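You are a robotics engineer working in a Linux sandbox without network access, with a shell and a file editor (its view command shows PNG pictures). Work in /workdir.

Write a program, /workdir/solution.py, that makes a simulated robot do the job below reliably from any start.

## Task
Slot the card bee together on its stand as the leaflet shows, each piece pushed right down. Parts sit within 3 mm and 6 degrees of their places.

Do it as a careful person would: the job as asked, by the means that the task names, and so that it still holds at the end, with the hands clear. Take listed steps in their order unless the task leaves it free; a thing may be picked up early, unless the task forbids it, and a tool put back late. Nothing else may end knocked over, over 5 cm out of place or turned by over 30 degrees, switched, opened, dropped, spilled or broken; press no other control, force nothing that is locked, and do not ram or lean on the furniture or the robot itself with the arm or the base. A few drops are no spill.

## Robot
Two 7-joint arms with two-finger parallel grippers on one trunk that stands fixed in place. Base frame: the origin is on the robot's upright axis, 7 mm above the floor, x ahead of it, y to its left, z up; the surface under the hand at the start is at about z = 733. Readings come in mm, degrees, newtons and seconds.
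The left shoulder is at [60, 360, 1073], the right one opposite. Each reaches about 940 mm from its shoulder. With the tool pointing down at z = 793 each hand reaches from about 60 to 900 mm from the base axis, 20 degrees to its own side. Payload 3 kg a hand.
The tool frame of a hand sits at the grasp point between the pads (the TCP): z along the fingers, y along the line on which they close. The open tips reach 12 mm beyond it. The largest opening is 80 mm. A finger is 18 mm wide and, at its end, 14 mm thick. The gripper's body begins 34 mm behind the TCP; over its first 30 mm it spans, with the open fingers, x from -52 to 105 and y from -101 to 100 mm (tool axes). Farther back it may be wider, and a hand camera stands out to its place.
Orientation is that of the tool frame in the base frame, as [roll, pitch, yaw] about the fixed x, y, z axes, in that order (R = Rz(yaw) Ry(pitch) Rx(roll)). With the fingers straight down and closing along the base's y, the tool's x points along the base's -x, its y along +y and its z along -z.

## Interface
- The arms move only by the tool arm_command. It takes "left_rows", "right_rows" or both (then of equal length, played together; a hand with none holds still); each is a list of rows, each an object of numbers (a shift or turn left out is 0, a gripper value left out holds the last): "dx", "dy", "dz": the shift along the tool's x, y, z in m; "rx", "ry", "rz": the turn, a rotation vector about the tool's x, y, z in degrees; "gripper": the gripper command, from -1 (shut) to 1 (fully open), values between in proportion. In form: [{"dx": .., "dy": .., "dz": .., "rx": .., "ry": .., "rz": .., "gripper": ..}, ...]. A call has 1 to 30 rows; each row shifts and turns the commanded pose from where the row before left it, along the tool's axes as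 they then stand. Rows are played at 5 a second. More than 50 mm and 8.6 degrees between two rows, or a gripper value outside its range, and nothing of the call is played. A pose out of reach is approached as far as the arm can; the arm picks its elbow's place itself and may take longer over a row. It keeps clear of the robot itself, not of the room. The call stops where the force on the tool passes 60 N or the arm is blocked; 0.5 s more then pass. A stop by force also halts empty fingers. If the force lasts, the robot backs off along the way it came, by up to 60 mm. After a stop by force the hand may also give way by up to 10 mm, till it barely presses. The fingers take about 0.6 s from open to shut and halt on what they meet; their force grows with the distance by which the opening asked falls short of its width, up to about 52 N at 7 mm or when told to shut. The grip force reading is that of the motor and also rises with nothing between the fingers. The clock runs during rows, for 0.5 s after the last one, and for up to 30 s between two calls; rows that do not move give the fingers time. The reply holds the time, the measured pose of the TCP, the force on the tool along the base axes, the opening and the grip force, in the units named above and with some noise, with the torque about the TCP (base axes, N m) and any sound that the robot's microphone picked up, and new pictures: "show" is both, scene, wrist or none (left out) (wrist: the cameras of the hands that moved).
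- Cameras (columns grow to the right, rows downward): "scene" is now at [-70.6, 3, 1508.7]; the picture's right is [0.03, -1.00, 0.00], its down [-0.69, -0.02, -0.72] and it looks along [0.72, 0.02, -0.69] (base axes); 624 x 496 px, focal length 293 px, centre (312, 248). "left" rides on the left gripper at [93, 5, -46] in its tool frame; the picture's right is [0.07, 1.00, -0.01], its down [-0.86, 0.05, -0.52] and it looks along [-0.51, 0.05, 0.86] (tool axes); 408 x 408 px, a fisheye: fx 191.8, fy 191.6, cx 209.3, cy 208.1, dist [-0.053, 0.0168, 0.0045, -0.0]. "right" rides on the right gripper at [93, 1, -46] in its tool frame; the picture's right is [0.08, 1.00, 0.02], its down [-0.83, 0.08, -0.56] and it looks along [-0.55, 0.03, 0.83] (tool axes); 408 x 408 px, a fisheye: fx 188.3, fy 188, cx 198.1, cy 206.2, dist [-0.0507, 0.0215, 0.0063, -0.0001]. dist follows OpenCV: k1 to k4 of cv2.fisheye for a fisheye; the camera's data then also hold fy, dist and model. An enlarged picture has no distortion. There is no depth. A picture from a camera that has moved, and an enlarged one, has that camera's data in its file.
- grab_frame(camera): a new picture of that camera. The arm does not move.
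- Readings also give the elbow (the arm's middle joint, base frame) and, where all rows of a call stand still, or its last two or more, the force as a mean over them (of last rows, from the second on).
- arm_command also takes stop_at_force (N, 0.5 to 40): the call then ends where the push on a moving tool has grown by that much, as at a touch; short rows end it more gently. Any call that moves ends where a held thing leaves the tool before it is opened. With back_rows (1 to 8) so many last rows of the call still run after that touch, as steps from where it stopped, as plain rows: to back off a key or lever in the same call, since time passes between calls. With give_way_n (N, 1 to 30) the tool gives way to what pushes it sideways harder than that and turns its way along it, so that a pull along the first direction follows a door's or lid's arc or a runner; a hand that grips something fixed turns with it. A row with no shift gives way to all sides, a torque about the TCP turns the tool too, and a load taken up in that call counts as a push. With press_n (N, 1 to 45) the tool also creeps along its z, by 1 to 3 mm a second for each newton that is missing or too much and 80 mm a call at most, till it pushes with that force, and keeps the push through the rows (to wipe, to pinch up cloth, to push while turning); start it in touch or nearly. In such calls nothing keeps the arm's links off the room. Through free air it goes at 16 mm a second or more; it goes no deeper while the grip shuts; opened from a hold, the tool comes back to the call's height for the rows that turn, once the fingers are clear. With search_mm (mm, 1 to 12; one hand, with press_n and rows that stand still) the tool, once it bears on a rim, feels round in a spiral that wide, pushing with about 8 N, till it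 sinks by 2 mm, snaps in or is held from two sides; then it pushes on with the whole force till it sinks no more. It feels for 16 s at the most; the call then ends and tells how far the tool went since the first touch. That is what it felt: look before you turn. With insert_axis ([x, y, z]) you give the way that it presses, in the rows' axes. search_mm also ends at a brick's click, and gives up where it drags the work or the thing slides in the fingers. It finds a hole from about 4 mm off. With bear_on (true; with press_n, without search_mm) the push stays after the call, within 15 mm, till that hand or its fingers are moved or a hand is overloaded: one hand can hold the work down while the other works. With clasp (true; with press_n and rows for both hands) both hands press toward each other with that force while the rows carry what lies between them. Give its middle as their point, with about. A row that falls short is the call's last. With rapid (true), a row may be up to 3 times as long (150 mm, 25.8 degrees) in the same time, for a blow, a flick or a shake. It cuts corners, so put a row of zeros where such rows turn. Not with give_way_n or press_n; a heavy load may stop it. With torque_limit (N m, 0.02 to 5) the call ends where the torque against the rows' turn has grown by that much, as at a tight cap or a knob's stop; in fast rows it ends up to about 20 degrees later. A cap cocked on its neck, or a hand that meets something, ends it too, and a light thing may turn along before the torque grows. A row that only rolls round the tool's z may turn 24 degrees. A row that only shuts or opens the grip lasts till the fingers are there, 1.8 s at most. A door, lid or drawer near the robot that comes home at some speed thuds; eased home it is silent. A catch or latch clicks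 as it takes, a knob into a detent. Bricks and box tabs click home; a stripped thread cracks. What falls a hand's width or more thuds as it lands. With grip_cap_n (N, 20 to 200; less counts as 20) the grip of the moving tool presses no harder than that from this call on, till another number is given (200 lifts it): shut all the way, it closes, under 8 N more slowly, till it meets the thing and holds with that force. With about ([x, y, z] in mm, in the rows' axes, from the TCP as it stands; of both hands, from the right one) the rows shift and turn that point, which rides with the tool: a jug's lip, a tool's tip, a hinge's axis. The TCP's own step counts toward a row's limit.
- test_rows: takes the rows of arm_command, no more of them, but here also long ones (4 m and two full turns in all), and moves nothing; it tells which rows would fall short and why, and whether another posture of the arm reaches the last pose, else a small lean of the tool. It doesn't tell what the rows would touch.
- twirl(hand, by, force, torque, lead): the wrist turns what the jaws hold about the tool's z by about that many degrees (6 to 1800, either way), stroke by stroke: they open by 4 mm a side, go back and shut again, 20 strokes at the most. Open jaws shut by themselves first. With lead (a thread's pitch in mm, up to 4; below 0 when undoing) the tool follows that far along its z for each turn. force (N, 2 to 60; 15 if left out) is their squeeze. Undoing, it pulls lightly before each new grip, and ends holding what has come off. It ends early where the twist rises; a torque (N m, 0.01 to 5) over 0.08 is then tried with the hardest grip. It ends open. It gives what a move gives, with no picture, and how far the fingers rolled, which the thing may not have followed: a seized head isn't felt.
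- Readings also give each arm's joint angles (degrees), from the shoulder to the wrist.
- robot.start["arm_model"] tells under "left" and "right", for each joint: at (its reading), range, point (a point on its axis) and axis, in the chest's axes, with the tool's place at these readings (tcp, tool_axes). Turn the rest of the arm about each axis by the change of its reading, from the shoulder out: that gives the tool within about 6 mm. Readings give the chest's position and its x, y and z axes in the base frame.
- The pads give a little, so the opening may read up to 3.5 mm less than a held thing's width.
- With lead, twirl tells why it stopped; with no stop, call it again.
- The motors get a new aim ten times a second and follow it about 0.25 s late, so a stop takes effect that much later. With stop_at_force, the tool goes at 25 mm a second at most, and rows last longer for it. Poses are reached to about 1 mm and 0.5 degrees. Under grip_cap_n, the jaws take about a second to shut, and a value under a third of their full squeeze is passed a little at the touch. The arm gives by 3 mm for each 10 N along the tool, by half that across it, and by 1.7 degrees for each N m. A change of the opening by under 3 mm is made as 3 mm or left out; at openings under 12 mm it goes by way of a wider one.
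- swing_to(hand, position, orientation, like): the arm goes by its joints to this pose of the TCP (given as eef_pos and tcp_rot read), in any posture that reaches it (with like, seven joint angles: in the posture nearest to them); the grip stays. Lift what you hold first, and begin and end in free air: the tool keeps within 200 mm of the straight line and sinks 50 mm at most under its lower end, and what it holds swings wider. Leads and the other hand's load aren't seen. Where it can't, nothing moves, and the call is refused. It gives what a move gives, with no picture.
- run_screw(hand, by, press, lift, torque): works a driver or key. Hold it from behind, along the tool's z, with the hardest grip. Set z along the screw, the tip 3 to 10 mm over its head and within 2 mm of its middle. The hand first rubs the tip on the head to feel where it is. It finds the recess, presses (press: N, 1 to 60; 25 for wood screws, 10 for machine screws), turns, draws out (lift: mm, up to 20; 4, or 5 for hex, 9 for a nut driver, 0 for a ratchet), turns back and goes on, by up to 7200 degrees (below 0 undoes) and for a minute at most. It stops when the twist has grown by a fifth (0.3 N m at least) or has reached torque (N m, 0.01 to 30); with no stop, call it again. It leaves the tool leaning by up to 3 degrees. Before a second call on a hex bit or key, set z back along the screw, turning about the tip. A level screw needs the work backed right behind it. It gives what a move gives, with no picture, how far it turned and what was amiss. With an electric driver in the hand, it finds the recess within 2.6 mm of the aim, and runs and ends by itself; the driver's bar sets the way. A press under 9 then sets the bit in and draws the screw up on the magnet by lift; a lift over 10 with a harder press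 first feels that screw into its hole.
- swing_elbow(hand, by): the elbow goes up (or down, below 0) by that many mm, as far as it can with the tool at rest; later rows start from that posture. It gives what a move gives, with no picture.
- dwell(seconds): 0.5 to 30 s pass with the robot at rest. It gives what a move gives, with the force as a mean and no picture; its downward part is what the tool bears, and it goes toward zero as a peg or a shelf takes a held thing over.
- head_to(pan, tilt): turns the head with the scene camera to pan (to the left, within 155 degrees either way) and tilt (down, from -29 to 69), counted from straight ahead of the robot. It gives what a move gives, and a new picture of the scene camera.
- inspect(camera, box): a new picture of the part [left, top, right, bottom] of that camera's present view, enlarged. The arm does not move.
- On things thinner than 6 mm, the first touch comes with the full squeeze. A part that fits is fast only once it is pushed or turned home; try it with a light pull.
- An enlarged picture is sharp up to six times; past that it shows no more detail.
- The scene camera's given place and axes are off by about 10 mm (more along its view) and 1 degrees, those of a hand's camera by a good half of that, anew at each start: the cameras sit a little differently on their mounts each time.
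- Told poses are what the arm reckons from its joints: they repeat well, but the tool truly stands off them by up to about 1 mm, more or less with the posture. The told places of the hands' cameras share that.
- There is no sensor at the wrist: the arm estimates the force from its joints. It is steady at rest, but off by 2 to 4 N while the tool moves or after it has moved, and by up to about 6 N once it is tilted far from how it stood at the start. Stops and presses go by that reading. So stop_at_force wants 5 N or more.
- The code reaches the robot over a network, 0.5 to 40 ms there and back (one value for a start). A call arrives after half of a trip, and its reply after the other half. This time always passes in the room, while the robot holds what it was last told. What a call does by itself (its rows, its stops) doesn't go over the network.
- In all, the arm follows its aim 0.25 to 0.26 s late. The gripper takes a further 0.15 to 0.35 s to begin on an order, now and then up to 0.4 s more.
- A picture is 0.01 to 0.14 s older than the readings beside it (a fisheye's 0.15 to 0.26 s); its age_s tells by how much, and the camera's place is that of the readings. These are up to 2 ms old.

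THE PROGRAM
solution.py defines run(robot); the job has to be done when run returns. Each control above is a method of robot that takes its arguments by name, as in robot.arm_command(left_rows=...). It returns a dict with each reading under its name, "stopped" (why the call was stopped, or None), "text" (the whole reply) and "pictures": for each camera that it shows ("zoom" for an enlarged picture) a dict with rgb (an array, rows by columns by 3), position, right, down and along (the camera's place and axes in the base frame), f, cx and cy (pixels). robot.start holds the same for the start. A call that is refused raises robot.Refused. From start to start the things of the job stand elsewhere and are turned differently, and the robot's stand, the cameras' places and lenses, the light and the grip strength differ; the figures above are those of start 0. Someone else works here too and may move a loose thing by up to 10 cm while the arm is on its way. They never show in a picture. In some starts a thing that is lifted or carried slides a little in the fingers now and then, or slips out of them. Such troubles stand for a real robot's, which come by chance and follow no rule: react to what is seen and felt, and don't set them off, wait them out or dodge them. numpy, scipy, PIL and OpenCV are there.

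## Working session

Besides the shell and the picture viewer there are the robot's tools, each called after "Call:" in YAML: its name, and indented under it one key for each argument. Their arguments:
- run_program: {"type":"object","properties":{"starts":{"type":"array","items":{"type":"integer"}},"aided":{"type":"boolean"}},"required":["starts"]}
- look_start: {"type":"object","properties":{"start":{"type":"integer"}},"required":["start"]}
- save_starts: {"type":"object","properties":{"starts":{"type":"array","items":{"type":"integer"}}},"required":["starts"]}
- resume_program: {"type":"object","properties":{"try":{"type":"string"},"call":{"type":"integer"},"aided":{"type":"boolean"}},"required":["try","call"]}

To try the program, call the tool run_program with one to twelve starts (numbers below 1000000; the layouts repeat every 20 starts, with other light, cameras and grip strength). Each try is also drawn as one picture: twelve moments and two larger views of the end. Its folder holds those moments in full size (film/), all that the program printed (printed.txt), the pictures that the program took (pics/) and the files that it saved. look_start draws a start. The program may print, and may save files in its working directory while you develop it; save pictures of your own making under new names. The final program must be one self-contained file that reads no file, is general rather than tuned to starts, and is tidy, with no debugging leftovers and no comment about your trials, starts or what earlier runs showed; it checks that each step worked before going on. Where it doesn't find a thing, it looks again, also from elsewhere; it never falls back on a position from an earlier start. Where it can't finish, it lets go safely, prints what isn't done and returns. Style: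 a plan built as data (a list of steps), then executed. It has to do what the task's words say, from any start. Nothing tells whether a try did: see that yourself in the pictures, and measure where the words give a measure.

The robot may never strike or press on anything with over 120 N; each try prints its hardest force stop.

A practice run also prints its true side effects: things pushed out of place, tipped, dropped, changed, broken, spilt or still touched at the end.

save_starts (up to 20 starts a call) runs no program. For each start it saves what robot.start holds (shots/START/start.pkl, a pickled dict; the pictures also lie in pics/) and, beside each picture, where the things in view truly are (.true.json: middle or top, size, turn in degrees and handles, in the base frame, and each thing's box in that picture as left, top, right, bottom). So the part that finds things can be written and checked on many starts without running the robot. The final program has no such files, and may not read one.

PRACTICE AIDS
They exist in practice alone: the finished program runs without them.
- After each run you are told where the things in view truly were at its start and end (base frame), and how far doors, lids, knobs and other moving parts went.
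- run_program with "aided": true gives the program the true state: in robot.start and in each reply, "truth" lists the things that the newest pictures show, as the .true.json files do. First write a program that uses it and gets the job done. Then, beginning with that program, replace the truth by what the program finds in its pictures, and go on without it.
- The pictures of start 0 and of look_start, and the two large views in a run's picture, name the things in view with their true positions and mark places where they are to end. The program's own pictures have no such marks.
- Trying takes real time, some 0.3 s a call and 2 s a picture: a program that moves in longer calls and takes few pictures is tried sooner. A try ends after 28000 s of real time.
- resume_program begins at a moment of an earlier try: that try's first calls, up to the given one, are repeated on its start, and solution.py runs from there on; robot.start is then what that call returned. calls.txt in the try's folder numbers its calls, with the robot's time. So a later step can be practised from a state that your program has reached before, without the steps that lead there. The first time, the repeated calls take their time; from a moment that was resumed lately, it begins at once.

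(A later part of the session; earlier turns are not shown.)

```bash
cd /workdir && cat src/a_geometry.py src/b_vision.py
```

```text
"""Slots the card bee together on its stand, in the order of the leaflet.

One arm works, the other lends its camera as a second eye. Every thing is found by fitting a
model of its outline to the pictures. Lengths are in mm and angles in degrees; a pose is a
4 x 4 matrix. The job is the list PLAN at the end of this file.
"""
import itertools
from collections import namedtuple

import cv2
import numpy as np
from scipy.spatial.transform import Rotation


class Trouble(Exception):
    """A step did not work out."""


# ---------------------------------------------------------------------------- poses

UP = np.array([0.0, 0.0, 1.0])


def shift(x=0.0, y=0.0, z=0.0):
    pose = np.eye(4)
    pose[:3, 3] = x, y, z
    return pose


def turn(axis, degrees):
    pose = np.eye(4)
    pose[:3, :3] = Rotation.from_euler(axis, degrees, degrees=True).as_matrix()
    return pose


def poses_from(steps):
    """The pose for each row of three shifts and a rotation vector."""
    steps = np.asarray(steps, float)
    poses = np.zeros(steps.shape[:-1] + (4, 4))
    poses[..., :3, :3] = Rotation.from_rotvec(steps[..., 3:], degrees=True).as_matrix()
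    poses[..., :3, 3] = steps[..., :3]
    poses[..., 3, 3] = 1
    return poses


def step_between(start, end):
    """Shifts and rotation vector that lead from one pose to another, in the axes of the first."""
    step = np.linalg.inv(start) @ end
    return np.r_[step[:3, 3], Rotation.from_matrix(step[:3, :3]).as_rotvec(degrees=True)]


def poses_along(start, end, length, angle):
    """Poses on the straight way to `end`, no more than `length` and `angle` apart."""
    step = step_between(start, end)
    count = int(np.ceil(max(norm(step[:3]) / length, norm(step[3:]) / angle, 1)))
    return list(start @ poses_from(np.outer(np.arange(1, count + 1) / count, step)))


def moved(pose, points):
    return np.asarray(points, float) @ pose[:3, :3].T + pose[:3, 3]


def norm(vectors):
    return np.linalg.norm(vectors, axis=-1)


def unit(vectors):
    return vectors / np.maximum(norm(vectors), 1e-9)[..., None]


def heading_of(vector):
    return np.degrees(np.arctan2(vector[1], vector[0]))


def towards(heading):
    return turn("z", heading)[:3, 0]


def wrapped(degrees):
    return (degrees + 180) % 360 - 180


# ---------------------------------------------------------------------------- shapes

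TABLE, WOOD, GREEN, YELLOW, BLACK, RED, WHITE, ANY = range(8)
CUT = 255
CARD = 3.0

# Points on a shape's surface: the normal of their face, the way into that face, and its colour.
Marks = namedtuple("Marks", "points normals inward colours")


def marks(points, normal, inward, colour):
    return Marks(points, np.broadcast_to(normal, points.shape), np.broadcast_to(inward, points.shape),
                 np.broadcast_to(colour, len(points)))


def joined(several):
    return Marks(*(np.concatenate(column) for column in zip(*several)))


class Box:
    """A block between bounds in x, y and z."""

    def __init__(self, x, y, z, colour=ANY, spacing=4.0):
        self.low, self.high = np.sort([x, y, z], axis=1).T.astype(float)
        edges, faces, axes = [], [], np.eye(3)
        middle, half = (self.low + self.high) / 2, (self.high - self.low) / 2

        def ticks(axis, step):
            count = max(2, round(2 * half[axis] / step))
            return np.outer((np.arange(count) + 0.5) / count * 2 - 1, half * axes[axis])

        for (a, b, c), sign in itertools.product(itertools.permutations(range(3)), (-1, 1)):
            normal = sign * axes[a]
            centre = middle + half * normal
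            for inward in (axes[b], -axes[b]):
                edges.append(marks(centre - half * inward + ticks(c, spacing), normal, inward, colour))
            if b < c:
                grid = ticks(b, 2 * spacing)[:, None] + ticks(c, 2 * spacing)
                faces.append(marks(centre + grid.reshape(-1, 3), normal, 0.0, colour))
        self.edges, self.faces = joined(edges), joined(faces)

    def distance(self, points):
        beyond = np.maximum(self.low - points, points - self.high)
        return norm(np.maximum(beyond, 0)) + np.minimum(beyond.max(axis=-1), 0)

    def crossing(self, eye, points):
        """The shares of the way at which the lines from `eye` to the points enter and leave the bounds."""
        rays = points - eye + 1e-9
        first, second = (self.low + 0.2 - eye) / rays, (self.high - 0.2 - eye) / rays
        return (np.maximum(np.minimum(first, second).max(axis=1), 0),
                np.minimum(np.maximum(first, second).min(axis=1), 1))

    def hit(self, eye, points):
        """The share of the way at which each line of sight is blocked; 1 where it is free."""
        enter, leave = self.crossing(eye, points)
        return np.where(enter < leave, enter, 1.0)


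class Card(Box):
    """A flat piece in the x-z plane, made by painting and cutting polygons in turn."""

    GRAIN = 0.125

    def __init__(self, layers):
        corners = np.vstack([polygon for _, polygon in layers])
        self.origin = corners.min(axis=0) - 4
        paint = np.full((np.ptp(corners, axis=0)[::-1] / self.GRAIN + 64).astype(int), CUT, np.uint8)
        for colour, polygon in layers:
            cv2.fillPoly(paint, [np.rint((polygon - self.origin) / self.GRAIN).astype(np.int32)], colour)
        solid = np.uint8(paint != CUT)
        self.field = self.GRAIN * (cv2.distanceTransform(1 - solid, cv2.DIST_L2, 5)
                                   - cv2.distanceTransform(solid, cv2.DIST_L2, 5))
        rows, columns = np.nonzero(self.field[::28, ::28] < -0.7)
        inner, inner_colours = self.lifted(np.c_[columns, rows] * 28), paint[rows * 28, columns * 28]
        rim, rim_inward = self.outline(solid)
        patches = [(colour, *self.outline(np.uint8(paint == colour))) for colour in np.unique(paint)[:-1]]
        edges, faces = [], []
        for normal in np.array([[0.0, 1, 0], [0.0, -1, 0]]):
            offset = normal * CARD / 2
            edges.append(marks(rim + offset, -rim_inward, -normal, ANY))
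            edges += [marks(points + offset, normal, inward, colour) for colour, points, inward in patches]
            faces.append(marks(inner + offset, normal, 0.0, inner_colours))
        self.edges, self.faces = joined(edges), joined(faces)
        self.low, self.high = self.edges.points.min(axis=0), self.edges.points.max(axis=0)

    def lifted(self, cells):
        return np.insert(cells * self.GRAIN + self.origin, 1, 0.0, axis=1)

    def outline(self, mask):
        """Points along the border of a mask, and the way into the mask at each."""
        points, along = [], []
        for contour in cv2.findContours(mask, cv2.RETR_LIST, cv2.CHAIN_APPROX_NONE)[0]:
            line = self.lifted(contour[:, 0])
            points.append(line[6::14])
            along.append((np.roll(line, -6, axis=0) - np.roll(line, 6, axis=0))[6::14])
        return np.vstack(points), unit(np.cross([0, 1, 0], np.vstack(along)))

    def flat_distance(self, points):
        cells = np.rint((points[..., ::2] - self.origin) / self.GRAIN).astype(int)
        inside = np.clip(cells, 0, np.array(self.field.shape[::-1]) - 1)
        return self.field[inside[..., 1], inside[..., 0]] + norm(cells - inside) * self.GRAIN

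    def distance(self, points):
        beyond = np.stack([self.flat_distance(points), np.abs(points[..., 1]) - CARD / 2], axis=-1)
        return norm(np.maximum(beyond, 0)) + np.minimum(beyond.max(axis=-1), 0)

    def hit(self, eye, points):
        enter, leave = self.crossing(eye, points)
        near = np.flatnonzero(enter < leave)
        shares = np.linspace(enter[near], leave[near], 12)[..., None]
        near = near[(self.flat_distance(eye + shares * (points[near] - eye)) < -0.3).any(axis=0)]
        result = np.ones(len(points))
        result[near] = enter[near]
        return result


class Shape:
    """Solids that are fast to each other."""

    def __init__(self, name, *solids):
        self.name, self.solids = name, solids
        self.edges = joined([solid.edges for solid in solids])
        self.faces = joined([solid.faces for solid in solids])
        points = np.vstack([self.edges.points, self.faces.points])
        self.skin = points[np.unique(np.rint(points / 2), axis=0, return_index=True)[1]]
        self.middle = self.faces.points.mean(axis=0)
        self.low, self.high = points.min(axis=0), points.max(axis=0)

    def distance(self, points):
        return np.min([solid.distance(points) for solid in self.solids], axis=0)

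    def hit(self, eye, points):
        return np.min([solid.hit(eye, points) for solid in self.solids], axis=0)


def oval(x, z, half_width, half_height):
    angles = np.radians(np.arange(0, 360, 3))
    return np.c_[x + half_width * np.cos(angles), z + half_height * np.sin(angles)]


def oblong(x0, x1, z0, z1):
    return np.array([(x0, z0), (x1, z0), (x1, z1), (x0, z1)], float)


def mirrored(half):
    return np.array(half + [(-x, z) for x, z in reversed(half)], float)


def slot(x, end, mouth):
    """The cut for an upright slot with a chamfered mouth."""
    out = np.sign(mouth - end)
    return CUT, mirrored([(1.8, end), (1.8, mouth - 4 * out), (5.8, mouth + 4 * out)]) + (x, 0)


def disc(name, colour, radius, *more):
    flat = -0.86 * radius
    return Shape(name, Card([(colour, np.maximum(oval(0, 0, radius, radius), (-radius, flat))),
                             slot(0, 0, flat), *more]))


def holder(x, y, length, across):
    """The rails and end blocks that hold one piece upright on the rack."""
    half = length / 2
    spans = [((-half - 3, half + 3), (side * 2.3, side * 6.1)) for side in (-1, 1)]
    spans += [((side * half, side * (half + 3)), (-2.3, 2.3)) for side in (-1, 1)]
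    return [Box(np.add(x, span[across]), np.add(y, span[1 - across]), (8, 20), WOOD, 5) for span in spans]


ABDOMEN, HEAD = oval(0, 0, 70, 27), oval(-89, 0, 26, 25)
TAB = np.array([(-32, 0), (-32, -59), (-30, -61), (6, -61), (8, -59), (8, 0)])
BODY = Shape("body", Card([
    (BLACK, ABDOMEN), (BLACK, HEAD), (BLACK, TAB), (BLACK, np.array([(66, -7), (87, 0), (66, 7)])),
    (GREEN, np.minimum(TAB, (8, -27))), (YELLOW, np.minimum(HEAD, (-67.5, 25))),
    *((YELLOW, np.clip(ABDOMEN, (x - 12, -25), (x + 12, 27))[np.abs(ABDOMEN[:, 0] - x) < 15]) for x in (-24, 24)),
    *(slot(x, 0, 27 * np.sqrt(1 - (x / 70) ** 2)) for x in (-48, -24, 0, 24, 48)), slot(-88, 12, 25)]))
LARGE_DISC = disc("large black disc", BLACK, 38, slot(-17, 22, 35), slot(17, 22, 35))
YELLOW_DISC = disc("yellow disc", YELLOW, 34)
SMALL_DISC = disc("small black disc", BLACK, 27)
FEELERS = Shape("feeler piece", Card([
    (RED, mirrored([(11, -12), (11, 18), (21.7, 42), (16.5, 43), (5.2, 18)])),
    (RED, oval(-19, 43, 7, 7)), (RED, oval(19, 43, 7, 7)), slot(0, 0, -12)]))
WING = Shape("wing", Card([
    (WHITE, mirrored([(13.5, -12), (13.5, 3.5), (25.5, 25.3)])), (WHITE, oval(0, 39, 29, 29)), slot(0, 0, -12)]))

# What stands on the rack: the piece, where its holder is, the holder's length, and whether it runs along y.
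STOCK = [(WING, -85, 35, 30, 0), (WING, 0, 35, 30, 0), (BODY, -10, 96, 42, 0), (FEELERS, 118, 10, 25, 1),
         (YELLOW_DISC, -15, -62, 62, 1), (YELLOW_DISC, 75, -62, 62, 1), (LARGE_DISC, -60, -62, 68, 1),
         (SMALL_DISC, -105, -62, 51, 1), (SMALL_DISC, 30, -62, 51, 1)]
BOARD = Box((-140, 140), (-117.5, 117.5), (1, 8), WOOD, 3)
RACK = Shape("rack", BOARD, *(box for _, *place in STOCK for box in holder(*place)))
STAND = Shape("stand", Box((-70, 70), (-45, 45), (1.5, 12.7), WOOD, 4), Box((-32.2, 32.2), (-13.8, 13.8), (14.5, 32), GREEN, 2))
BRINK = Shape("table's edge", Box((0, 2000), (-1000, 1000), (-400, 0), spacing=100))
BRINK.edges = marks(np.linspace((0, -500, 0), (0, 500, 0), 400), UP, (1.0, 0, 0), ANY)

PAD = Shape("pad", Box((-8.8, 8.8), (0, 9.4), (-6.6, 8.7), BLACK, 0.7))
FINGER = Shape("finger", Box((-9, 9), (0, 14.5), (-7, 12), spacing=2), Box((-10, 10), (8, 18), (-9, -5), spacing=2),
               Box((-10, 10), (10, 22), (-15, -9), spacing=2), Box((-10, 10), (12, 26), (-34, -15), spacing=2))
PALM = Shape("palm", Box((-23, 23), (-102, 102), (-60, -34), spacing=5), Box((-54, 34), (-102, 102), (-110, -56), spacing=8),
             Box((-55, 55), (-55, 55), (-260, -100), spacing=15), Box((72, 116), (-22, 26), (-85, -34), spacing=5),
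             Box((30, 100), (-8, 12), (-125, -70), spacing=15))
TIP = 12.0


# ---------------------------------------------------------------------------- what is where

class Frame:
    """A pose that rides on another frame, or stands in the base frame."""

    def __init__(self, parent=None, local=None):
        self.parent = parent
        self.local = np.eye(4) if local is None else local

    @property
    def pose(self):
        return self.local if self.parent is None else self.parent.pose @ self.local

    @property
    def place(self):
        return self.pose[:3, 3]

    def put(self, pose, parent):
        self.parent = parent
        self.local = pose if parent is None else np.linalg.inv(parent.pose) @ pose

    def rides_on(self, frame):
        return self is frame or (self.parent is not None and self.parent.rides_on(frame))


class Size:
    """The factor by which things are larger than their shapes."""

    value = 1.0


class Part(Frame):
    """A thing in the room."""

    def __init__(self, shape, size=Size, parent=None, local=None):
        super().__init__(parent, local)
        self.shape, self.size = shape, size

    def outside(self, points):
        return moved(self.pose, np.multiply(points, self.size.value))

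    def inside(self, points):
        return moved(np.linalg.inv(self.pose), points) / self.size.value

    def distance(self, points):
        return self.shape.distance(self.inside(points)) * self.size.value

    def hit(self, eye, points):
        return self.shape.hit(self.inside(eye), self.inside(points))

    @property
    def middle(self):
        return self.outside(self.shape.middle)

    @property
    def skin(self):
        return self.outside(self.shape.skin)


# ---------------------------------------------------------------------------- pictures

# Each colour as logarithms, measured against the table: red to green, green to blue, brightness;
# then how widely each of the three varies.
PALETTE = {
    TABLE: ((0.00, 0.00, -0.10), (0.022, 0.035, 0.30)),
    WOOD: ((0.30, 0.33, -0.40), (0.07, 0.15, 0.40)),
    GREEN: ((-0.52, 0.50, -0.50), (0.17, 0.16, 0.45)),
    YELLOW: ((0.32, 1.40, -0.42), (0.07, 0.45, 0.38)),
    BLACK: ((0.14, 0.00, -1.52), (0.07, 0.10, 0.30)),
    RED: ((1.05, 0.22, -1.30), (0.22, 0.30, 0.40)),
    WHITE: ((0.09, -0.04, 0.00), (0.04, 0.06, 0.28)),
}


def sample(image, pixels):
    """The image's values at these places (last axis: column, row); zero outside it."""
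    flat = np.float32(pixels).reshape(-1, 2)
    padded = np.resize(flat, (len(flat) // 1024 + 1, 1024, 2))
    values = cv2.remap(image, padded, None, cv2.INTER_LINEAR)
    return values.reshape((-1,) + image.shape[2:])[:len(flat)].reshape(pixels.shape[:-1] + image.shape[2:])


def pixels_of(lens, local):
    """Where points, given in a camera's axes, show in its picture."""
    if lens.get("model") == "fisheye":
        angle = np.arctan2(norm(local[..., :2]), local[..., 2])
        flat = unit(local[..., :2]) * (angle * np.polyval([*lens["dist"][::-1], 1], angle ** 2))[..., None]
    else:
        flat = local[..., :2] / np.maximum(local[..., 2:], 1.0)
    return flat * (lens["f"], lens.get("fy", lens["f"])) + (lens["cx"], lens["cy"])


def camera_pose(picture):
    pose = shift(*picture["position"])
    pose[:3, :3] = Rotation.from_matrix(np.c_[picture["right"], picture["down"], picture["along"]]).as_matrix()
    return pose


class Camera:
    """What is learnt about one camera: how it sits on its mount, and how the table looks to it."""

    def __init__(self):
        self.mount = Frame()
        self.table_tint = np.array([-0.06, 0.12, 5.0])


class View:
    """One picture, with the hands as they stood; `stance` is the error of the arm that held the camera."""

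    def __init__(self, picture, camera, hands, things, table_points):
        self.lens, self.camera, self.hands, self.stance = picture, camera, hands, Frame()
        self.told = camera_pose(picture)
        self.image = cv2.GaussianBlur(np.float32(picture["rgb"]), (0, 0), 0.7) + 8
        self.extent = np.array(self.image.shape[1::-1])
        self.colours = self.classify(table_points[self.shows(table_points, things + hands)])

    @property
    def pose(self):
        return self.stance.local @ self.told @ self.camera.mount.local

    @property
    def eye(self):
        return self.pose[:3, 3]

    def pixels(self, points):
        return pixels_of(self.lens, moved(np.linalg.inv(self.pose), points))

    def frames(self, pixels):
        return ((pixels > 3) & (pixels < self.extent - 4)).all(axis=-1)

    def shows(self, points, things):
        """Which of the points are in the picture and behind none of the things."""
        seen = self.frames(self.pixels(points))
        for thing in things:
            seen[seen] = thing.hit(self.eye, points[seen]) == 1
        return seen

    def classify(self, bare_points):
        """For each colour, a map of how likely each pixel has it; the bare table sets the balance."""
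        red, green, blue = cv2.split(np.log(self.image))
        tints = cv2.merge([red - green, green - blue, green])
        bare = sample(tints, self.pixels(bare_points))
        bare = bare[(np.abs(bare - self.camera.table_tint) < (0.15, 0.25, 0.7)).all(axis=1)]
        if len(bare) > 15:
            crowding = (np.abs(bare[:, None, :2] - bare[::len(bare) // 200 + 1, :2]) < 0.02).all(axis=2).sum(axis=1)
            self.camera.table_tint = np.median(bare[crowding >= np.median(crowding)], axis=0)
        tints -= np.float32(self.camera.table_tint)
        odds = np.array([(1 + (((tints - mean) / spread) ** 2).sum(axis=-1) / 6) ** -4.5 / spread.prod()
                         for mean, spread in np.float32(list(PALETTE.values()))])
        return odds / (odds.sum(axis=0) + 1e-4)

    def colour_at(self, colours, pixels):
        cells = np.clip(np.rint(pixels).astype(int), 0, self.extent - 1)
        return self.colours[colours, cells[..., 1], cells[..., 0]]


# ---------------------------------------------------------------------------- fitting outlines

# Edge points of a part in one view: the pixels by which each moves across its edge per mm of each
# base axis, and the offsets and strengths of the picture's edges nearby.
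Matches = namedtuple("Matches", "part view points gains offsets strengths")


def match_edges(part, view, things, reach):
    """Looks for the picture's edges within `reach` mm of the part's visible edges."""
    edges, axes = part.shape.edges, part.pose[:3, :3]
    points, normals = part.outside(edges.points), edges.normals @ axes.T
    keep = (unit(view.eye - points) * normals).sum(axis=1) > 0.2
    keep[keep] = view.shows(points[keep] + 0.3 * normals[keep], things)
    points, normals, colours = points[keep], normals[keep], edges.colours[keep]
    inward = edges.inward[keep] @ axes.T
    pixels = view.pixels(points)
    slopes = (view.pixels(points[:, None] + 0.01 * np.eye(3)) - pixels[:, None]) / 0.01
    along = unit(np.einsum("nij,ni->nj", slopes, np.cross(normals, inward)))
    across = along[:, ::-1] * (1, -1)
    across *= -np.sign(np.einsum("nij,ni,nj->n", slopes, inward, across))[:, None]
    gains = np.einsum("nij,nj->ni", slopes, across)

    half = int(np.clip(reach * norm(gains).max(initial=0), 5, 70)) + 3
    steps = np.arange(-half, half + 1.0)
    lines = pixels[:, None] + steps[:, None] * across[:, None]
    profile = sum(sample(view.image, lines + side * along[:, None]) for side in (-1.5, 0, 1.5)) / 3
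    contrast = norm(profile[:, 2:] - profile[:, :-2]) * view.frames(lines[:, 1:-1])
    before, peak, after = contrast[:, :-2], contrast[:, 1:-1], contrast[:, 2:]
    strengths = ((peak > before) & (peak >= after)) * peak ** 2 / (peak ** 2 + (3 + 0.05 * norm(profile[:, 2:-2])) ** 2)
    offsets = steps[2:-2] + np.clip((after - before) / (2 * (2 * peak - before - after) + 1e-9), -0.5, 0.5)
    own = view.colour_at(np.minimum(colours, ANY - 1)[:, None], lines)
    strengths *= np.where(colours[:, None] == ANY, 0.6, 0.15 + 0.85 * own[:, :-4] * (1 - 0.5 * own[:, 4:]))
    best = np.argsort(-strengths, axis=1)[:, :5]
    return Matches(part, view, points, gains,
                   np.take_along_axis(offsets, best, 1), np.take_along_axis(strengths, best, 1))


def leverage(found, frame):
    """How far the matched points move across their edges for each shift and turn of the frame."""
    if isinstance(frame, Size):
        return (found.gains * (found.points - found.part.place)).sum(1, keepdims=True) * (found.part.size is frame)
    sign, pose = float(found.part.rides_on(frame)), frame.pose
    if frame is found.view.camera.mount:
        sign, pose = -1.0, found.view.pose
    elif frame is found.view.stance:
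        sign = -1.0
    arms = np.radians(np.cross(found.points - pose[:3, 3], found.gains))
    return sign * np.hstack([found.gains @ pose[:3, :3], arms @ pose[:3, :3]])


def best_change(levers, offsets, strengths, done, starts):
    """The change, in units of its spread, that lays most model edges on picture edges."""
    levers, offsets, strengths = np.float32(levers), np.float32(offsets), np.float32(strengths)

    def weigh(changes, blur):
        misses = offsets - (np.float32(changes) @ levers.T)[..., None]
        weights = strengths * np.exp(-np.minimum(0.5 * (misses / blur) ** 2, 20))
        total = weights.sum(axis=-1) + 0.1
        merit = 0.3 * np.log(total).sum(axis=-1) - 0.5 * ((changes + done) ** 2).sum(axis=-1)
        return merit, 1 - 0.1 / total, (weights * misses).sum(axis=-1) / total

    changes = starts
    widest = max(1.5, np.abs(offsets).max(initial=0) / 4)
    for blur, keep in ((8.0, 24), (4.0, 20), (2.5, 14), (1.5, 8), (0.8, 4)):
        if blur > widest:
            continue
        changes = changes[np.argsort(-weigh(changes, blur)[0])[:keep]]
        for _ in range(4):
            _, trust, pull = weigh(changes, blur)
            stiffness = 0.3 / blur ** 2 * (levers.T * trust[:, None]) @ levers + np.eye(len(done))
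            force = 0.3 / blur ** 2 * pull @ levers - changes - done
            changes = changes + np.linalg.solve(stiffness, force[..., None])[..., 0]
    return changes[np.argmax(weigh(changes, 0.8)[0])]


def fit(sights, free, things, reach, tries=200):
    """Moves the free frames, each within its spreads, till the parts' edges lie on those of the views."""
    free = {frame: np.atleast_1d(spread).astype(float) for frame, spread in free.items()}
    spreads = np.concatenate(list(free.values()))
    used = spreads > 0
    done = np.zeros(used.sum())
    for starts, span in ((tries, reach), (1, 1.0)):
        found = [match_edges(part, view, things + view.hands, span) for part, view in sights]
        levers = np.vstack([np.hstack([leverage(one, frame) for frame in free]) for one in found]) * spreads
        guesses = np.random.default_rng(0).normal(size=(starts, len(done))) * np.linspace(0, 1.2, starts)[:, None]
        change = np.zeros(len(spreads))
        change[used] = best_change(levers[:, used], np.vstack([one.offsets for one in found]),
                                   np.vstack([one.strengths for one in found]), done, guesses)
        done += change[used]
        for frame, step in zip(free, np.split(change * spreads, np.cumsum([len(s) for s in free.values()]))):
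            if isinstance(frame, Size):
                frame.value *= 1 + step[0]
            else:
                frame.local = frame.local @ poses_from(step)


def agreement(part, views, things):
    """The share of the part's visible edges that the views bear out."""
    found = [match_edges(part, view, things + view.hands, 0) for view in views]
    borne = np.concatenate([((np.abs(one.offsets) < np.maximum(1.3, 0.4 * norm(one.gains))[:, None])
                             * np.minimum(one.strengths / 0.3, 1)).max(axis=1) for one in found])
    return borne.sum() / (len(borne) + 5)


def colour_share(part, views, things):
    """The share of the part's visible faces that has the right colour in the views."""
    faces = part.shape.faces
    points, normals = part.outside(faces.points), faces.normals @ part.pose[:3, :3].T
    chances = [np.full(5, 0.6)]
    for view in views:
        seen = (unit(view.eye - points) * normals).sum(axis=1) > 0.2
        seen[seen] = view.shows(points[seen] + 0.3 * normals[seen], things + view.hands)
        chances.append(view.colour_at(faces.colours[seen], view.pixels(points[seen])) > 0.2)
    return np.concatenate(chances).mean()


# ---------------------------------------------------------------------------- searching by colour

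class Evidence:
    """What a view says for and against a new thing of each colour, given the things already known."""

    CELL = 3

    def __init__(self, view, things):
        self.view = view
        lens, size = view.lens, view.extent // self.CELL
        self.maps = np.array([cv2.resize(2 * chance - 1, size, interpolation=cv2.INTER_AREA)
                              for chance in view.colours])
        columns, rows = np.meshgrid(*((np.arange(count) + 0.5) * self.CELL - 0.5 for count in size))
        rays = unit(np.dstack([columns - lens["cx"], rows - lens["cy"], np.full(rows.shape, lens["f"])]))
        ends = moved(view.pose, 3000 * rays.reshape(-1, 3))
        self.depth = np.full(rows.shape, 3000.0)
        for thing in things + view.hands:
            depth = 3000 * thing.hit(view.eye, ends).reshape(rows.shape)
            self.depth = np.minimum(self.depth, depth)
            for colour in np.unique(np.minimum(thing.shape.faces.colours, WHITE)):
                self.maps[colour][depth < 3000] = np.minimum(self.maps[colour][depth < 3000], 0)

    def score(self, faces, poses):
        """For each pose, the share of the faces that shows in the right colour, less that in a wrong one."""
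        local = np.float32(np.linalg.inv(self.view.pose) @ poses)
        axes = local[:, :3, :3].transpose(0, 2, 1)
        points = np.float32(faces.points) @ axes + local[:, None, :3, 3]
        depth = norm(points)
        facing = np.maximum(-(np.float32(faces.normals) @ axes * points).sum(axis=-1) / depth, 0)
        pixels = pixels_of(self.view.lens, points)
        inside = self.view.frames(pixels)
        columns, rows = np.moveaxis(np.int32(pixels * inside[..., None] / self.CELL), -1, 0)
        seen = inside & (depth < self.depth[rows, columns] + 3)
        return (self.maps[faces.colours, rows, columns] * facing * seen).mean(axis=1)


def search(part, evidence, guesses, spread, count=3):
    """The poses near the guesses, best first and apart from each other, that suit the colours best."""
    random = np.random.default_rng(0)
    order = random.permutation(len(part.shape.faces.points))
    faces = Marks(*(column[order] for column in part.shape.faces))
    faces = faces._replace(points=faces.points * part.size.value)
    centre = shift(*part.shape.middle * part.size.value)
    corners = np.c_[faces.points[:12], np.ones(12)].T

    def ranked(poses, points, keep):
        some = Marks(*(column[:points] for column in faces))
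        return poses[np.argsort(-sum(one.score(some, poses) for one in evidence))[:keep]]

    def apart(poses, gap, keep):
        chosen = []
        while len(poses) and len(chosen) < keep:
            chosen.append(poses[0])
            poses = poses[np.linalg.norm((poses - poses[0]) @ corners, axis=1).mean(axis=1) > gap]
        return np.array(chosen)

    poses = apart(ranked(guesses, 80, 400), 10, 6 * count)
    for share in (1.0, 0.7, 0.5, 0.35, 0.25, 0.15):
        steps = poses_from(random.normal(size=(60, 6)) * np.multiply(spread, share) * (np.arange(60) > 0)[:, None])
        poses = (poses[:, None] @ centre @ steps @ np.linalg.inv(centre)).reshape(-1, 4, 4)
        poses = apart(ranked(poses, 300, len(poses)), 6, max(count, round(6 * count * share)))
    return poses[:count]
```

```bash
cd /workdir && cat src/c_robot.py src/d_scene.py
```

```text
# ---------------------------------------------------------------------------- the arms

REACH = 778.0


def pointing_down(place, heading):
    """The tool pose with the fingers straight down and the hand's camera towards `heading`."""
    return shift(*place) @ turn("z", heading) @ turn("x", 180)


def hand_parts(pose, opening):
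    fingers = [Part(FINGER, local=pose @ turn("z", side) @ shift(y=opening / 2)) for side in (0, 180)]
    return fingers + [Part(PALM, local=pose)]


class Arm:
    """One arm. Every move starts from the measured pose, so errors do not add up."""

    def __init__(self, robot, name):
        self.robot, self.name = robot, name
        self.side = 1 if name == "left" else -1
        self.shoulder = np.array([60.0, 360.0 * self.side, 1073.0])
        self.tool = Frame()
        self.read(robot.start)
        self.lens = robot.start["pictures"][name]
        self.camera_in_tool = np.linalg.inv(self.tool.pose) @ camera_pose(self.lens)

    def read(self, reply):
        self.tool.local = shift(*reply[self.name + "_eef_pos"]) @ turn("xyz", reply[self.name + "_tcp_rot"])
        self.opening = reply[self.name + "_grip_width"]
        self.force = np.array(reply[self.name + "_ft_force"])

    def play(self, rows, **options):
        """Plays the rows; False if they were stopped."""
        for first in range(0, len(rows), 30):
            reply = self.robot.arm_command(**{self.name + "_rows": rows[first:first + 30]}, **options)
            self.read(reply)
            if reply["stopped"]:
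                return False
        return True

    def rows_through(self, waypoints, pace, twist=8.0):
        poses = [self.tool.pose]
        for waypoint in waypoints:
            swing = self.wrist_turn(waypoint) - self.wrist_turn(poses[-1])
            if abs(swing) > 120:
                halfway = poses[-1].copy()
                halfway[:3, 3] = (halfway[:3, 3] + waypoint[:3, 3]) / 2
                halfway[:3, :3] = turn("z", swing / 2)[:3, :3] @ halfway[:3, :3]
                poses += poses_along(poses[-1], halfway, pace, twist)
            poses += poses_along(poses[-1], waypoint, pace, twist)
        steps = [step_between(*pair) / (1000, 1000, 1000, 1, 1, 1) for pair in itertools.pairwise(poses)]
        return [dict(zip(("dx", "dy", "dz", "rx", "ry", "rz"), step.tolist())) for step in steps]

    def move(self, *waypoints, pace=40.0, twist=8.0, **options):
        """Moves through the poses by `pace` mm and `twist` degrees a row; False if it was stopped."""
        return self.play(self.rows_through(waypoints, pace, twist), **options)

    def go(self, *waypoints, **options):
        """Moves where nothing should stop the arm."""
        if not self.move(*waypoints, **options):
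            raise Trouble(f"the {self.name} arm was stopped on its way")
        if norm(self.tool.place - waypoints[-1][:3, 3]) > 12:
            raise Trouble(f"the {self.name} arm fell short of its aim")

    def settle(self, pose, within=(0.35, 0.35, 0.8)):
        """Corrects what is left of a move."""
        for _ in range(4):
            miss = np.abs(step_between(self.tool.pose, pose))
            if (miss[:3] < within).all() and miss[3:].max() < 0.6:
                return
            self.go(pose, pace=5)

    def grip(self, opening, **options):
        self.play([{"gripper": opening / 40 - 1}], **options)

    def wrist_turn(self, pose):
        """How far the wrist is turned from the middle of its range with the tool at this pose."""
        heading = heading_of(np.cross(UP, pose[:3, 1]))
        return wrapped(heading - heading_of(pose[:3, 3] - self.shoulder) - (180 - 45 * self.side))

    def distance_to(self, place):
        return norm((place - self.shoulder)[..., :2])

    def reaches(self, pose):
        return 230 < self.distance_to(pose[:3, 3]) < REACH + 12 and abs(self.wrist_turn(pose)) < 150


# ---------------------------------------------------------------------------- keeping track of the work

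ON_TABLE = np.array([1, 1, 0, 0, 0, 0.5])
ARM_ERROR = np.array([0.7, 0.7, 0.7, 0, 0, 0])
MOUNT_ERROR = np.array([4, 4, 6, 0.4, 0.4, 0.4])
SEEN = 0.5


def table_poses(xs, ys, headings):
    x, y, heading = np.array(list(itertools.product(xs, ys, headings)), float).T
    return poses_from(np.c_[x, y, np.zeros((len(x), 3)), heading])


def scatter(pose, ranges, count):
    """Poses spread evenly round a pose, by up to so much along and about its axes."""
    return pose @ poses_from(np.random.default_rng(1).uniform(-1, 1, (count, 6)) * ranges)


class Workshop:
    """The robot's cameras and its picture of where everything is."""

    def __init__(self, robot):
        self.robot = robot
        self.arms = {name: Arm(robot, name) for name in ("left", "right")}
        self.cameras = {name: Camera() for name in ("left", "right", "scene")}
        self.scene_lens = robot.start["pictures"]["scene"]
        self.size = Size()
        self.table = Frame(local=shift(z=738))
        self.brink = Part(BRINK, parent=self.table)
        self.rack, self.stand = (Part(shape, self.size, self.table) for shape in (RACK, STAND))
        self.pieces = [Part(shape, self.size, self.rack) for shape, *_ in STOCK]
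        self.things = []

    # -- looking

    def view_of(self, name, picture):
        hands = [part for arm in self.arms.values() for part in hand_parts(arm.tool.pose, arm.opening)
                 if arm.name != name or part.shape is FINGER]
        spots = (self.table.pose @ table_poses(range(400, 850, 10), range(-600, 600, 10), [0]))[:, :3, 3]
        return View(picture, self.cameras[name], hands, self.things, spots)

    def look(self, name, target, radius):
        """An enlarged picture of what lies within `radius` of the target."""
        arm = self.arms.get(name)
        lens = arm.lens if arm else self.scene_lens
        pose = (arm.tool.pose @ arm.camera_in_tool if arm else camera_pose(lens)) @ self.cameras[name].mount.local
        local = moved(np.linalg.inv(pose), target)
        extent = np.array(lens["rgb"].shape[1::-1])
        half = extent * np.clip(lens["f"] * np.arctan(radius / norm(local)) / extent[1], 1 / 12, 0.3)
        centre = np.clip(pixels_of(lens, local), half, extent - half)
        reply = self.robot.inspect(camera=name, box=np.rint(np.r_[centre - half, centre + half]).astype(int).tolist())
        return self.view_of(name, reply["pictures"]["zoom"])

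    def travel(self, arm, pose):
        """Takes an empty hand to a pose, over the top of everything."""
        height = max(self.table.place[2] + 225, min(arm.tool.place[2], pose[2, 3]))
        arm.go(*(shift(z=max(0, height - end[2, 3])) @ end for end in (arm.tool.pose, pose)), pose)

    def park(self, arm):
        pose = pointing_down((400, 480 * arm.side, 1000), 180)
        if np.abs(step_between(arm.tool.pose, pose)).max() > 10:
            self.travel(arm, pose)

    def lookout(self, arm, target, heading, distance):
        """The tool pose from which the hand's camera looks down on the target from `heading`."""
        eye = target + distance * unit(towards(heading) + 1.4 * UP)
        return pointing_down(eye, heading) @ shift(*-arm.camera_in_tool[:3, 3])

    def look_from(self, arm, target, heading, distance, radius):
        self.travel(arm, self.lookout(arm, target, heading, distance))
        arm.play([{}])
        return self.look(arm.name, target, radius)

    # -- finding things

    def fit(self, parts, views, free, reach, tries=200):
        fit(list(itertools.product(parts, views)), free, self.with_things(parts), reach, tries)

    def with_things(self, parts):
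        return self.things + [part for part in parts if part not in self.things]

    def others(self, part):
        return [thing for thing in self.things if not thing.rides_on(part)]

    def belief(self, part, views):
        """From 0 to 1: how well the views bear out the part's edges and colours."""
        things = self.with_things([part])
        return agreement(part, views, things) * min(1.0, colour_share(part, views, things) / 0.75)

    def find(self, part, views, guesses, spread, count=3):
        """Puts the part at the pose near the guesses that the views bear out best; returns the belief in it."""
        evidence = [Evidence(view, self.others(part)) for view in views]
        results = []
        for pose in search(part, evidence, guesses, spread, count):
            part.put(pose, part.parent)
            self.fit([part], views, {part: np.multiply(spread, 0.6)}, 1.5 * max(spread[:3]), 400)
            results.append((self.belief(part, views), part.local))
        belief, part.local = max(results, key=lambda result: result[0])
        return belief

    def sight_pads(self, arm):
        """Learns how a hand's camera sits from its pictures of the finger pads."""
        sights = []
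        for opening, aims in ((12, [0]), (80, [-45, 45])):
            arm.grip(opening)
            arm.play([{}])
            pads = [Part(PAD, local=finger.pose) for finger in hand_parts(arm.tool.pose, arm.opening)[:2]]
            for aim in aims:
                view = self.look(arm.name, moved(arm.tool.pose, (4, aim, 0)), 27)
                view.hands = pads
                sights += [(pad, view) for pad in pads]
        for share in (1.0, 0.3):
            fit(sights, {self.cameras[arm.name].mount: share * MOUNT_ERROR}, [], 12 * share, 3000)
        return sights

    def spot_rack_and_stand(self):
        """Finds both roughly, in one wide picture of the table."""
        view = self.look("scene", moved(self.table.pose, (620, -40, 0)), 480)
        self.things = []
        for part, headings in ((self.rack, range(-140, -39, 10)), (self.stand, range(-170, 0, 20))):
            guesses = self.table.pose @ table_poses(range(420, 880, 15), range(-520, 520, 15), headings)
            part.put(search(part, [Evidence(view, self.things)], guesses, 10 * ON_TABLE, 1)[0], self.table)
            if colour_share(part, [view], self.things) < 0.4:
                raise Trouble(f"the {part.shape.name} was not found")
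            self.things.append(part)
        self.face_stand_right()
        return view

    def face_stand_right(self):
        """The stand is the same from both ends; the tail goes to the right, as in the leaflet."""
        if self.stand.pose[1, 0] > 0:
            self.stand.local = self.stand.local @ turn("z", 180)

    def measure_stand(self, views):
        """Fits the stand, and with it the table's height and the size of the kit."""
        guesses = scatter(self.stand.pose, (50, 40, 16, 0, 0, 15), 20000)
        evidence = [Evidence(view, []) for view in views]
        pose = search(self.stand, evidence, guesses, (4, 4, 4, 0, 0, 3), 1)[0]
        self.table.local = shift(z=pose[2, 3])
        self.stand.put(pose, self.table)
        for share in (1.0, 0.3):
            self.fit([self.stand], views, {self.stand: 3 * share * ON_TABLE, self.table: (0, 0, 4 * share, 0, 0, 0),
                                           self.size: 0.05 * share, **{view.stance: 2 * ARM_ERROR for view in views}},
                     12 * share, 2000)
        if self.belief(self.stand, views) < SEEN:
            raise Trouble("the stand was not found")

    def align_scene_camera(self, wide, views, spotted):
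        """Learns how the scene camera sits from the rack and the stand, which the hands have measured."""
        mount = self.cameras["scene"].mount
        error = (self.rack.place + self.stand.place) / 2 - spotted
        mount.local = mount.local @ shift(*error @ wide.pose[:3, :3])
        self.fit([self.rack, self.stand], [wide], {mount: (6, 6, 25, 0, 0, 1.2)}, 30, 3000)
        self.fit([self.rack, self.stand], views, {mount: (10, 10, 10, 0.6, 0.6, 0.6)}, 10, 300)

    def find_stock(self, views):
        """Finds each piece in or beside its holder."""
        for piece, (shape, x, y, _, across) in zip(self.pieces, STOCK):
            foot = shape.skin[shape.skin[:, 2] < shape.low[2] + 1].mean(axis=0)
            stood = self.rack.pose @ shift(*np.multiply((x, y, 8), self.size.value)) @ turn("z", 90 * across)
            guesses = scatter(stood, (18, 20, 0, 4, 0, 25), 3000) @ shift(*-foot * self.size.value)
            if self.find(piece, views, guesses, (2.5, 2.5, 0.5, 2, 1, 4), 2) > 0.3:
                self.things.append(piece)

    def find_brink(self, wide):
        """Finds the table's front edge: the far side of its darker front face."""
        headings, xs = np.meshgrid(np.arange(-15, 15, 0.25), np.arange(150, 480, 2.0))
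        poses = self.table.pose @ table_poses(xs[:, 0], [0], headings[0])
        line = np.c_[np.zeros(40), np.linspace(-250, 250, 40), np.zeros(40), np.ones(40)]
        top, face = (wide.pixels((poses @ shift(x=offset) @ line.T).transpose(0, 2, 1)[..., :3]) for offset in (4, -4))
        darkening = np.log((sample(wide.image, top)[..., 1] + 1) / (sample(wide.image, face)[..., 1] + 1))
        merit = np.median(np.minimum(darkening, 0.15) * wide.frames(face) * (wide.colour_at(TABLE, top) > 0.2), axis=1)
        self.brink.put(poses[np.argmax(np.where(merit > 0.9 * merit.max(), xs.ravel(), 0))], self.table)
        self.fit([self.brink], [wide], {self.brink: (2, 0, 0, 0, 0, 0.5)}, 6)

    def survey(self):
        """Finds the table, the rack, the stand and the pieces, and learns how the cameras sit."""
        left, right = self.arms.values()
        for arm in (left, right):
            self.park(arm)
        self.scene_lens = self.robot.head_to(pan=0, tilt=48)["pictures"]["scene"]
        wide = self.spot_rack_and_stand()
        spotted = (self.rack.place + self.stand.place) / 2
        rack_aim, stand_aim = self.rack.place + 30 * UP, self.stand.place + 15 * UP
        scene_views = [self.look("scene", rack_aim, 170), self.look("scene", stand_aim, 100)]
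        brink_view = self.look("scene", moved(self.table.pose, (320, 0, 0)), 240)
        pad_sights = self.sight_pads(left) + self.sight_pads(right)
        rack_views = [self.look_from(left, rack_aim, 145, 350, 210)]
        self.park(left)
        rack_views.append(self.look_from(right, rack_aim, 220, 350, 210))
        stand_views = [self.look_from(right, stand_aim, heading, 310, 115) for heading in (170, 255)]

        self.measure_stand(stand_views)
        self.find(self.rack, rack_views, scatter(self.rack.pose, (50, 50, 0, 0, 0, 8), 3000), 6 * ON_TABLE, 1)
        self.fit([self.rack], rack_views, {self.rack: 2 * ON_TABLE, self.size: 0.01,
                                           **{view.stance: 2 * ARM_ERROR for view in rack_views}}, 6, 500)
        self.align_scene_camera(wide, scene_views, spotted)
        rack_views.append(scene_views[0])
        self.find_stock(rack_views)
        stock = self.things[2:]
        hand_views = rack_views[:2] + stand_views
        for view in hand_views:
            view.stance.local = np.eye(4)
        fit(pad_sights + list(itertools.product([self.rack, self.stand], hand_views + scene_views))
            + list(itertools.product(stock, rack_views)),
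            {self.rack: ON_TABLE, self.stand: ON_TABLE, self.table: (0, 0, 2, 0, 0, 0), self.size: 0.01,
             **{camera.mount: MOUNT_ERROR / 2 for camera in self.cameras.values()},
             **{view.stance: ARM_ERROR for view in hand_views}, **{piece: (1, 1, 1, 1, 0.5, 1) for piece in stock}},
            self.things, 4, 1)
        self.find_brink(brink_view)
        if min(self.belief(self.rack, rack_views), self.belief(self.stand, stand_views + scene_views)) < 0.4:
            raise Trouble("the views of the rack and the stand do not agree")
        self.things = [thing for thing in self.things if thing not in stock or self.belief(thing, rack_views) > SEEN]
        self.first_view = wide

    # -- room to move

    def clearance(self, points, poses, things, enough=12.0):
        """The least distance from the things to the points, when these are carried to each of the poses."""
        poses = np.asarray(poses)
        swept = (points @ poses[:, :3, :3].transpose(0, 2, 1) + poses[:, None, :3, 3]).reshape(-1, 3)
        least = enough
        for thing in things:
            local = thing.inside(swept)
            local = local[((local > thing.shape.low - enough) & (local < thing.shape.high + enough)).all(axis=1)]
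            if len(local):
                least = min(least, thing.shape.distance(local).min() * thing.size.value)
        return least

    def hand_clearance(self, poses, opening, things):
        first, second, palm = hand_parts(np.eye(4), opening)
        return min(self.clearance(np.vstack([first.skin, second.skin]), poses, things),
                   self.clearance(palm.skin, poses, things, 16) - 4)

    def off_rack(self, points):
        """How far outside the rack's board the points lie, seen from above."""
        return norm(np.maximum(np.abs(self.rack.inside(points)[..., :2]) - BOARD.high[:2], 0)) * self.size.value

    def inland(self, points):
        """How far behind the table's front edge the points lie."""
        return self.brink.inside(points)[..., 0]
```

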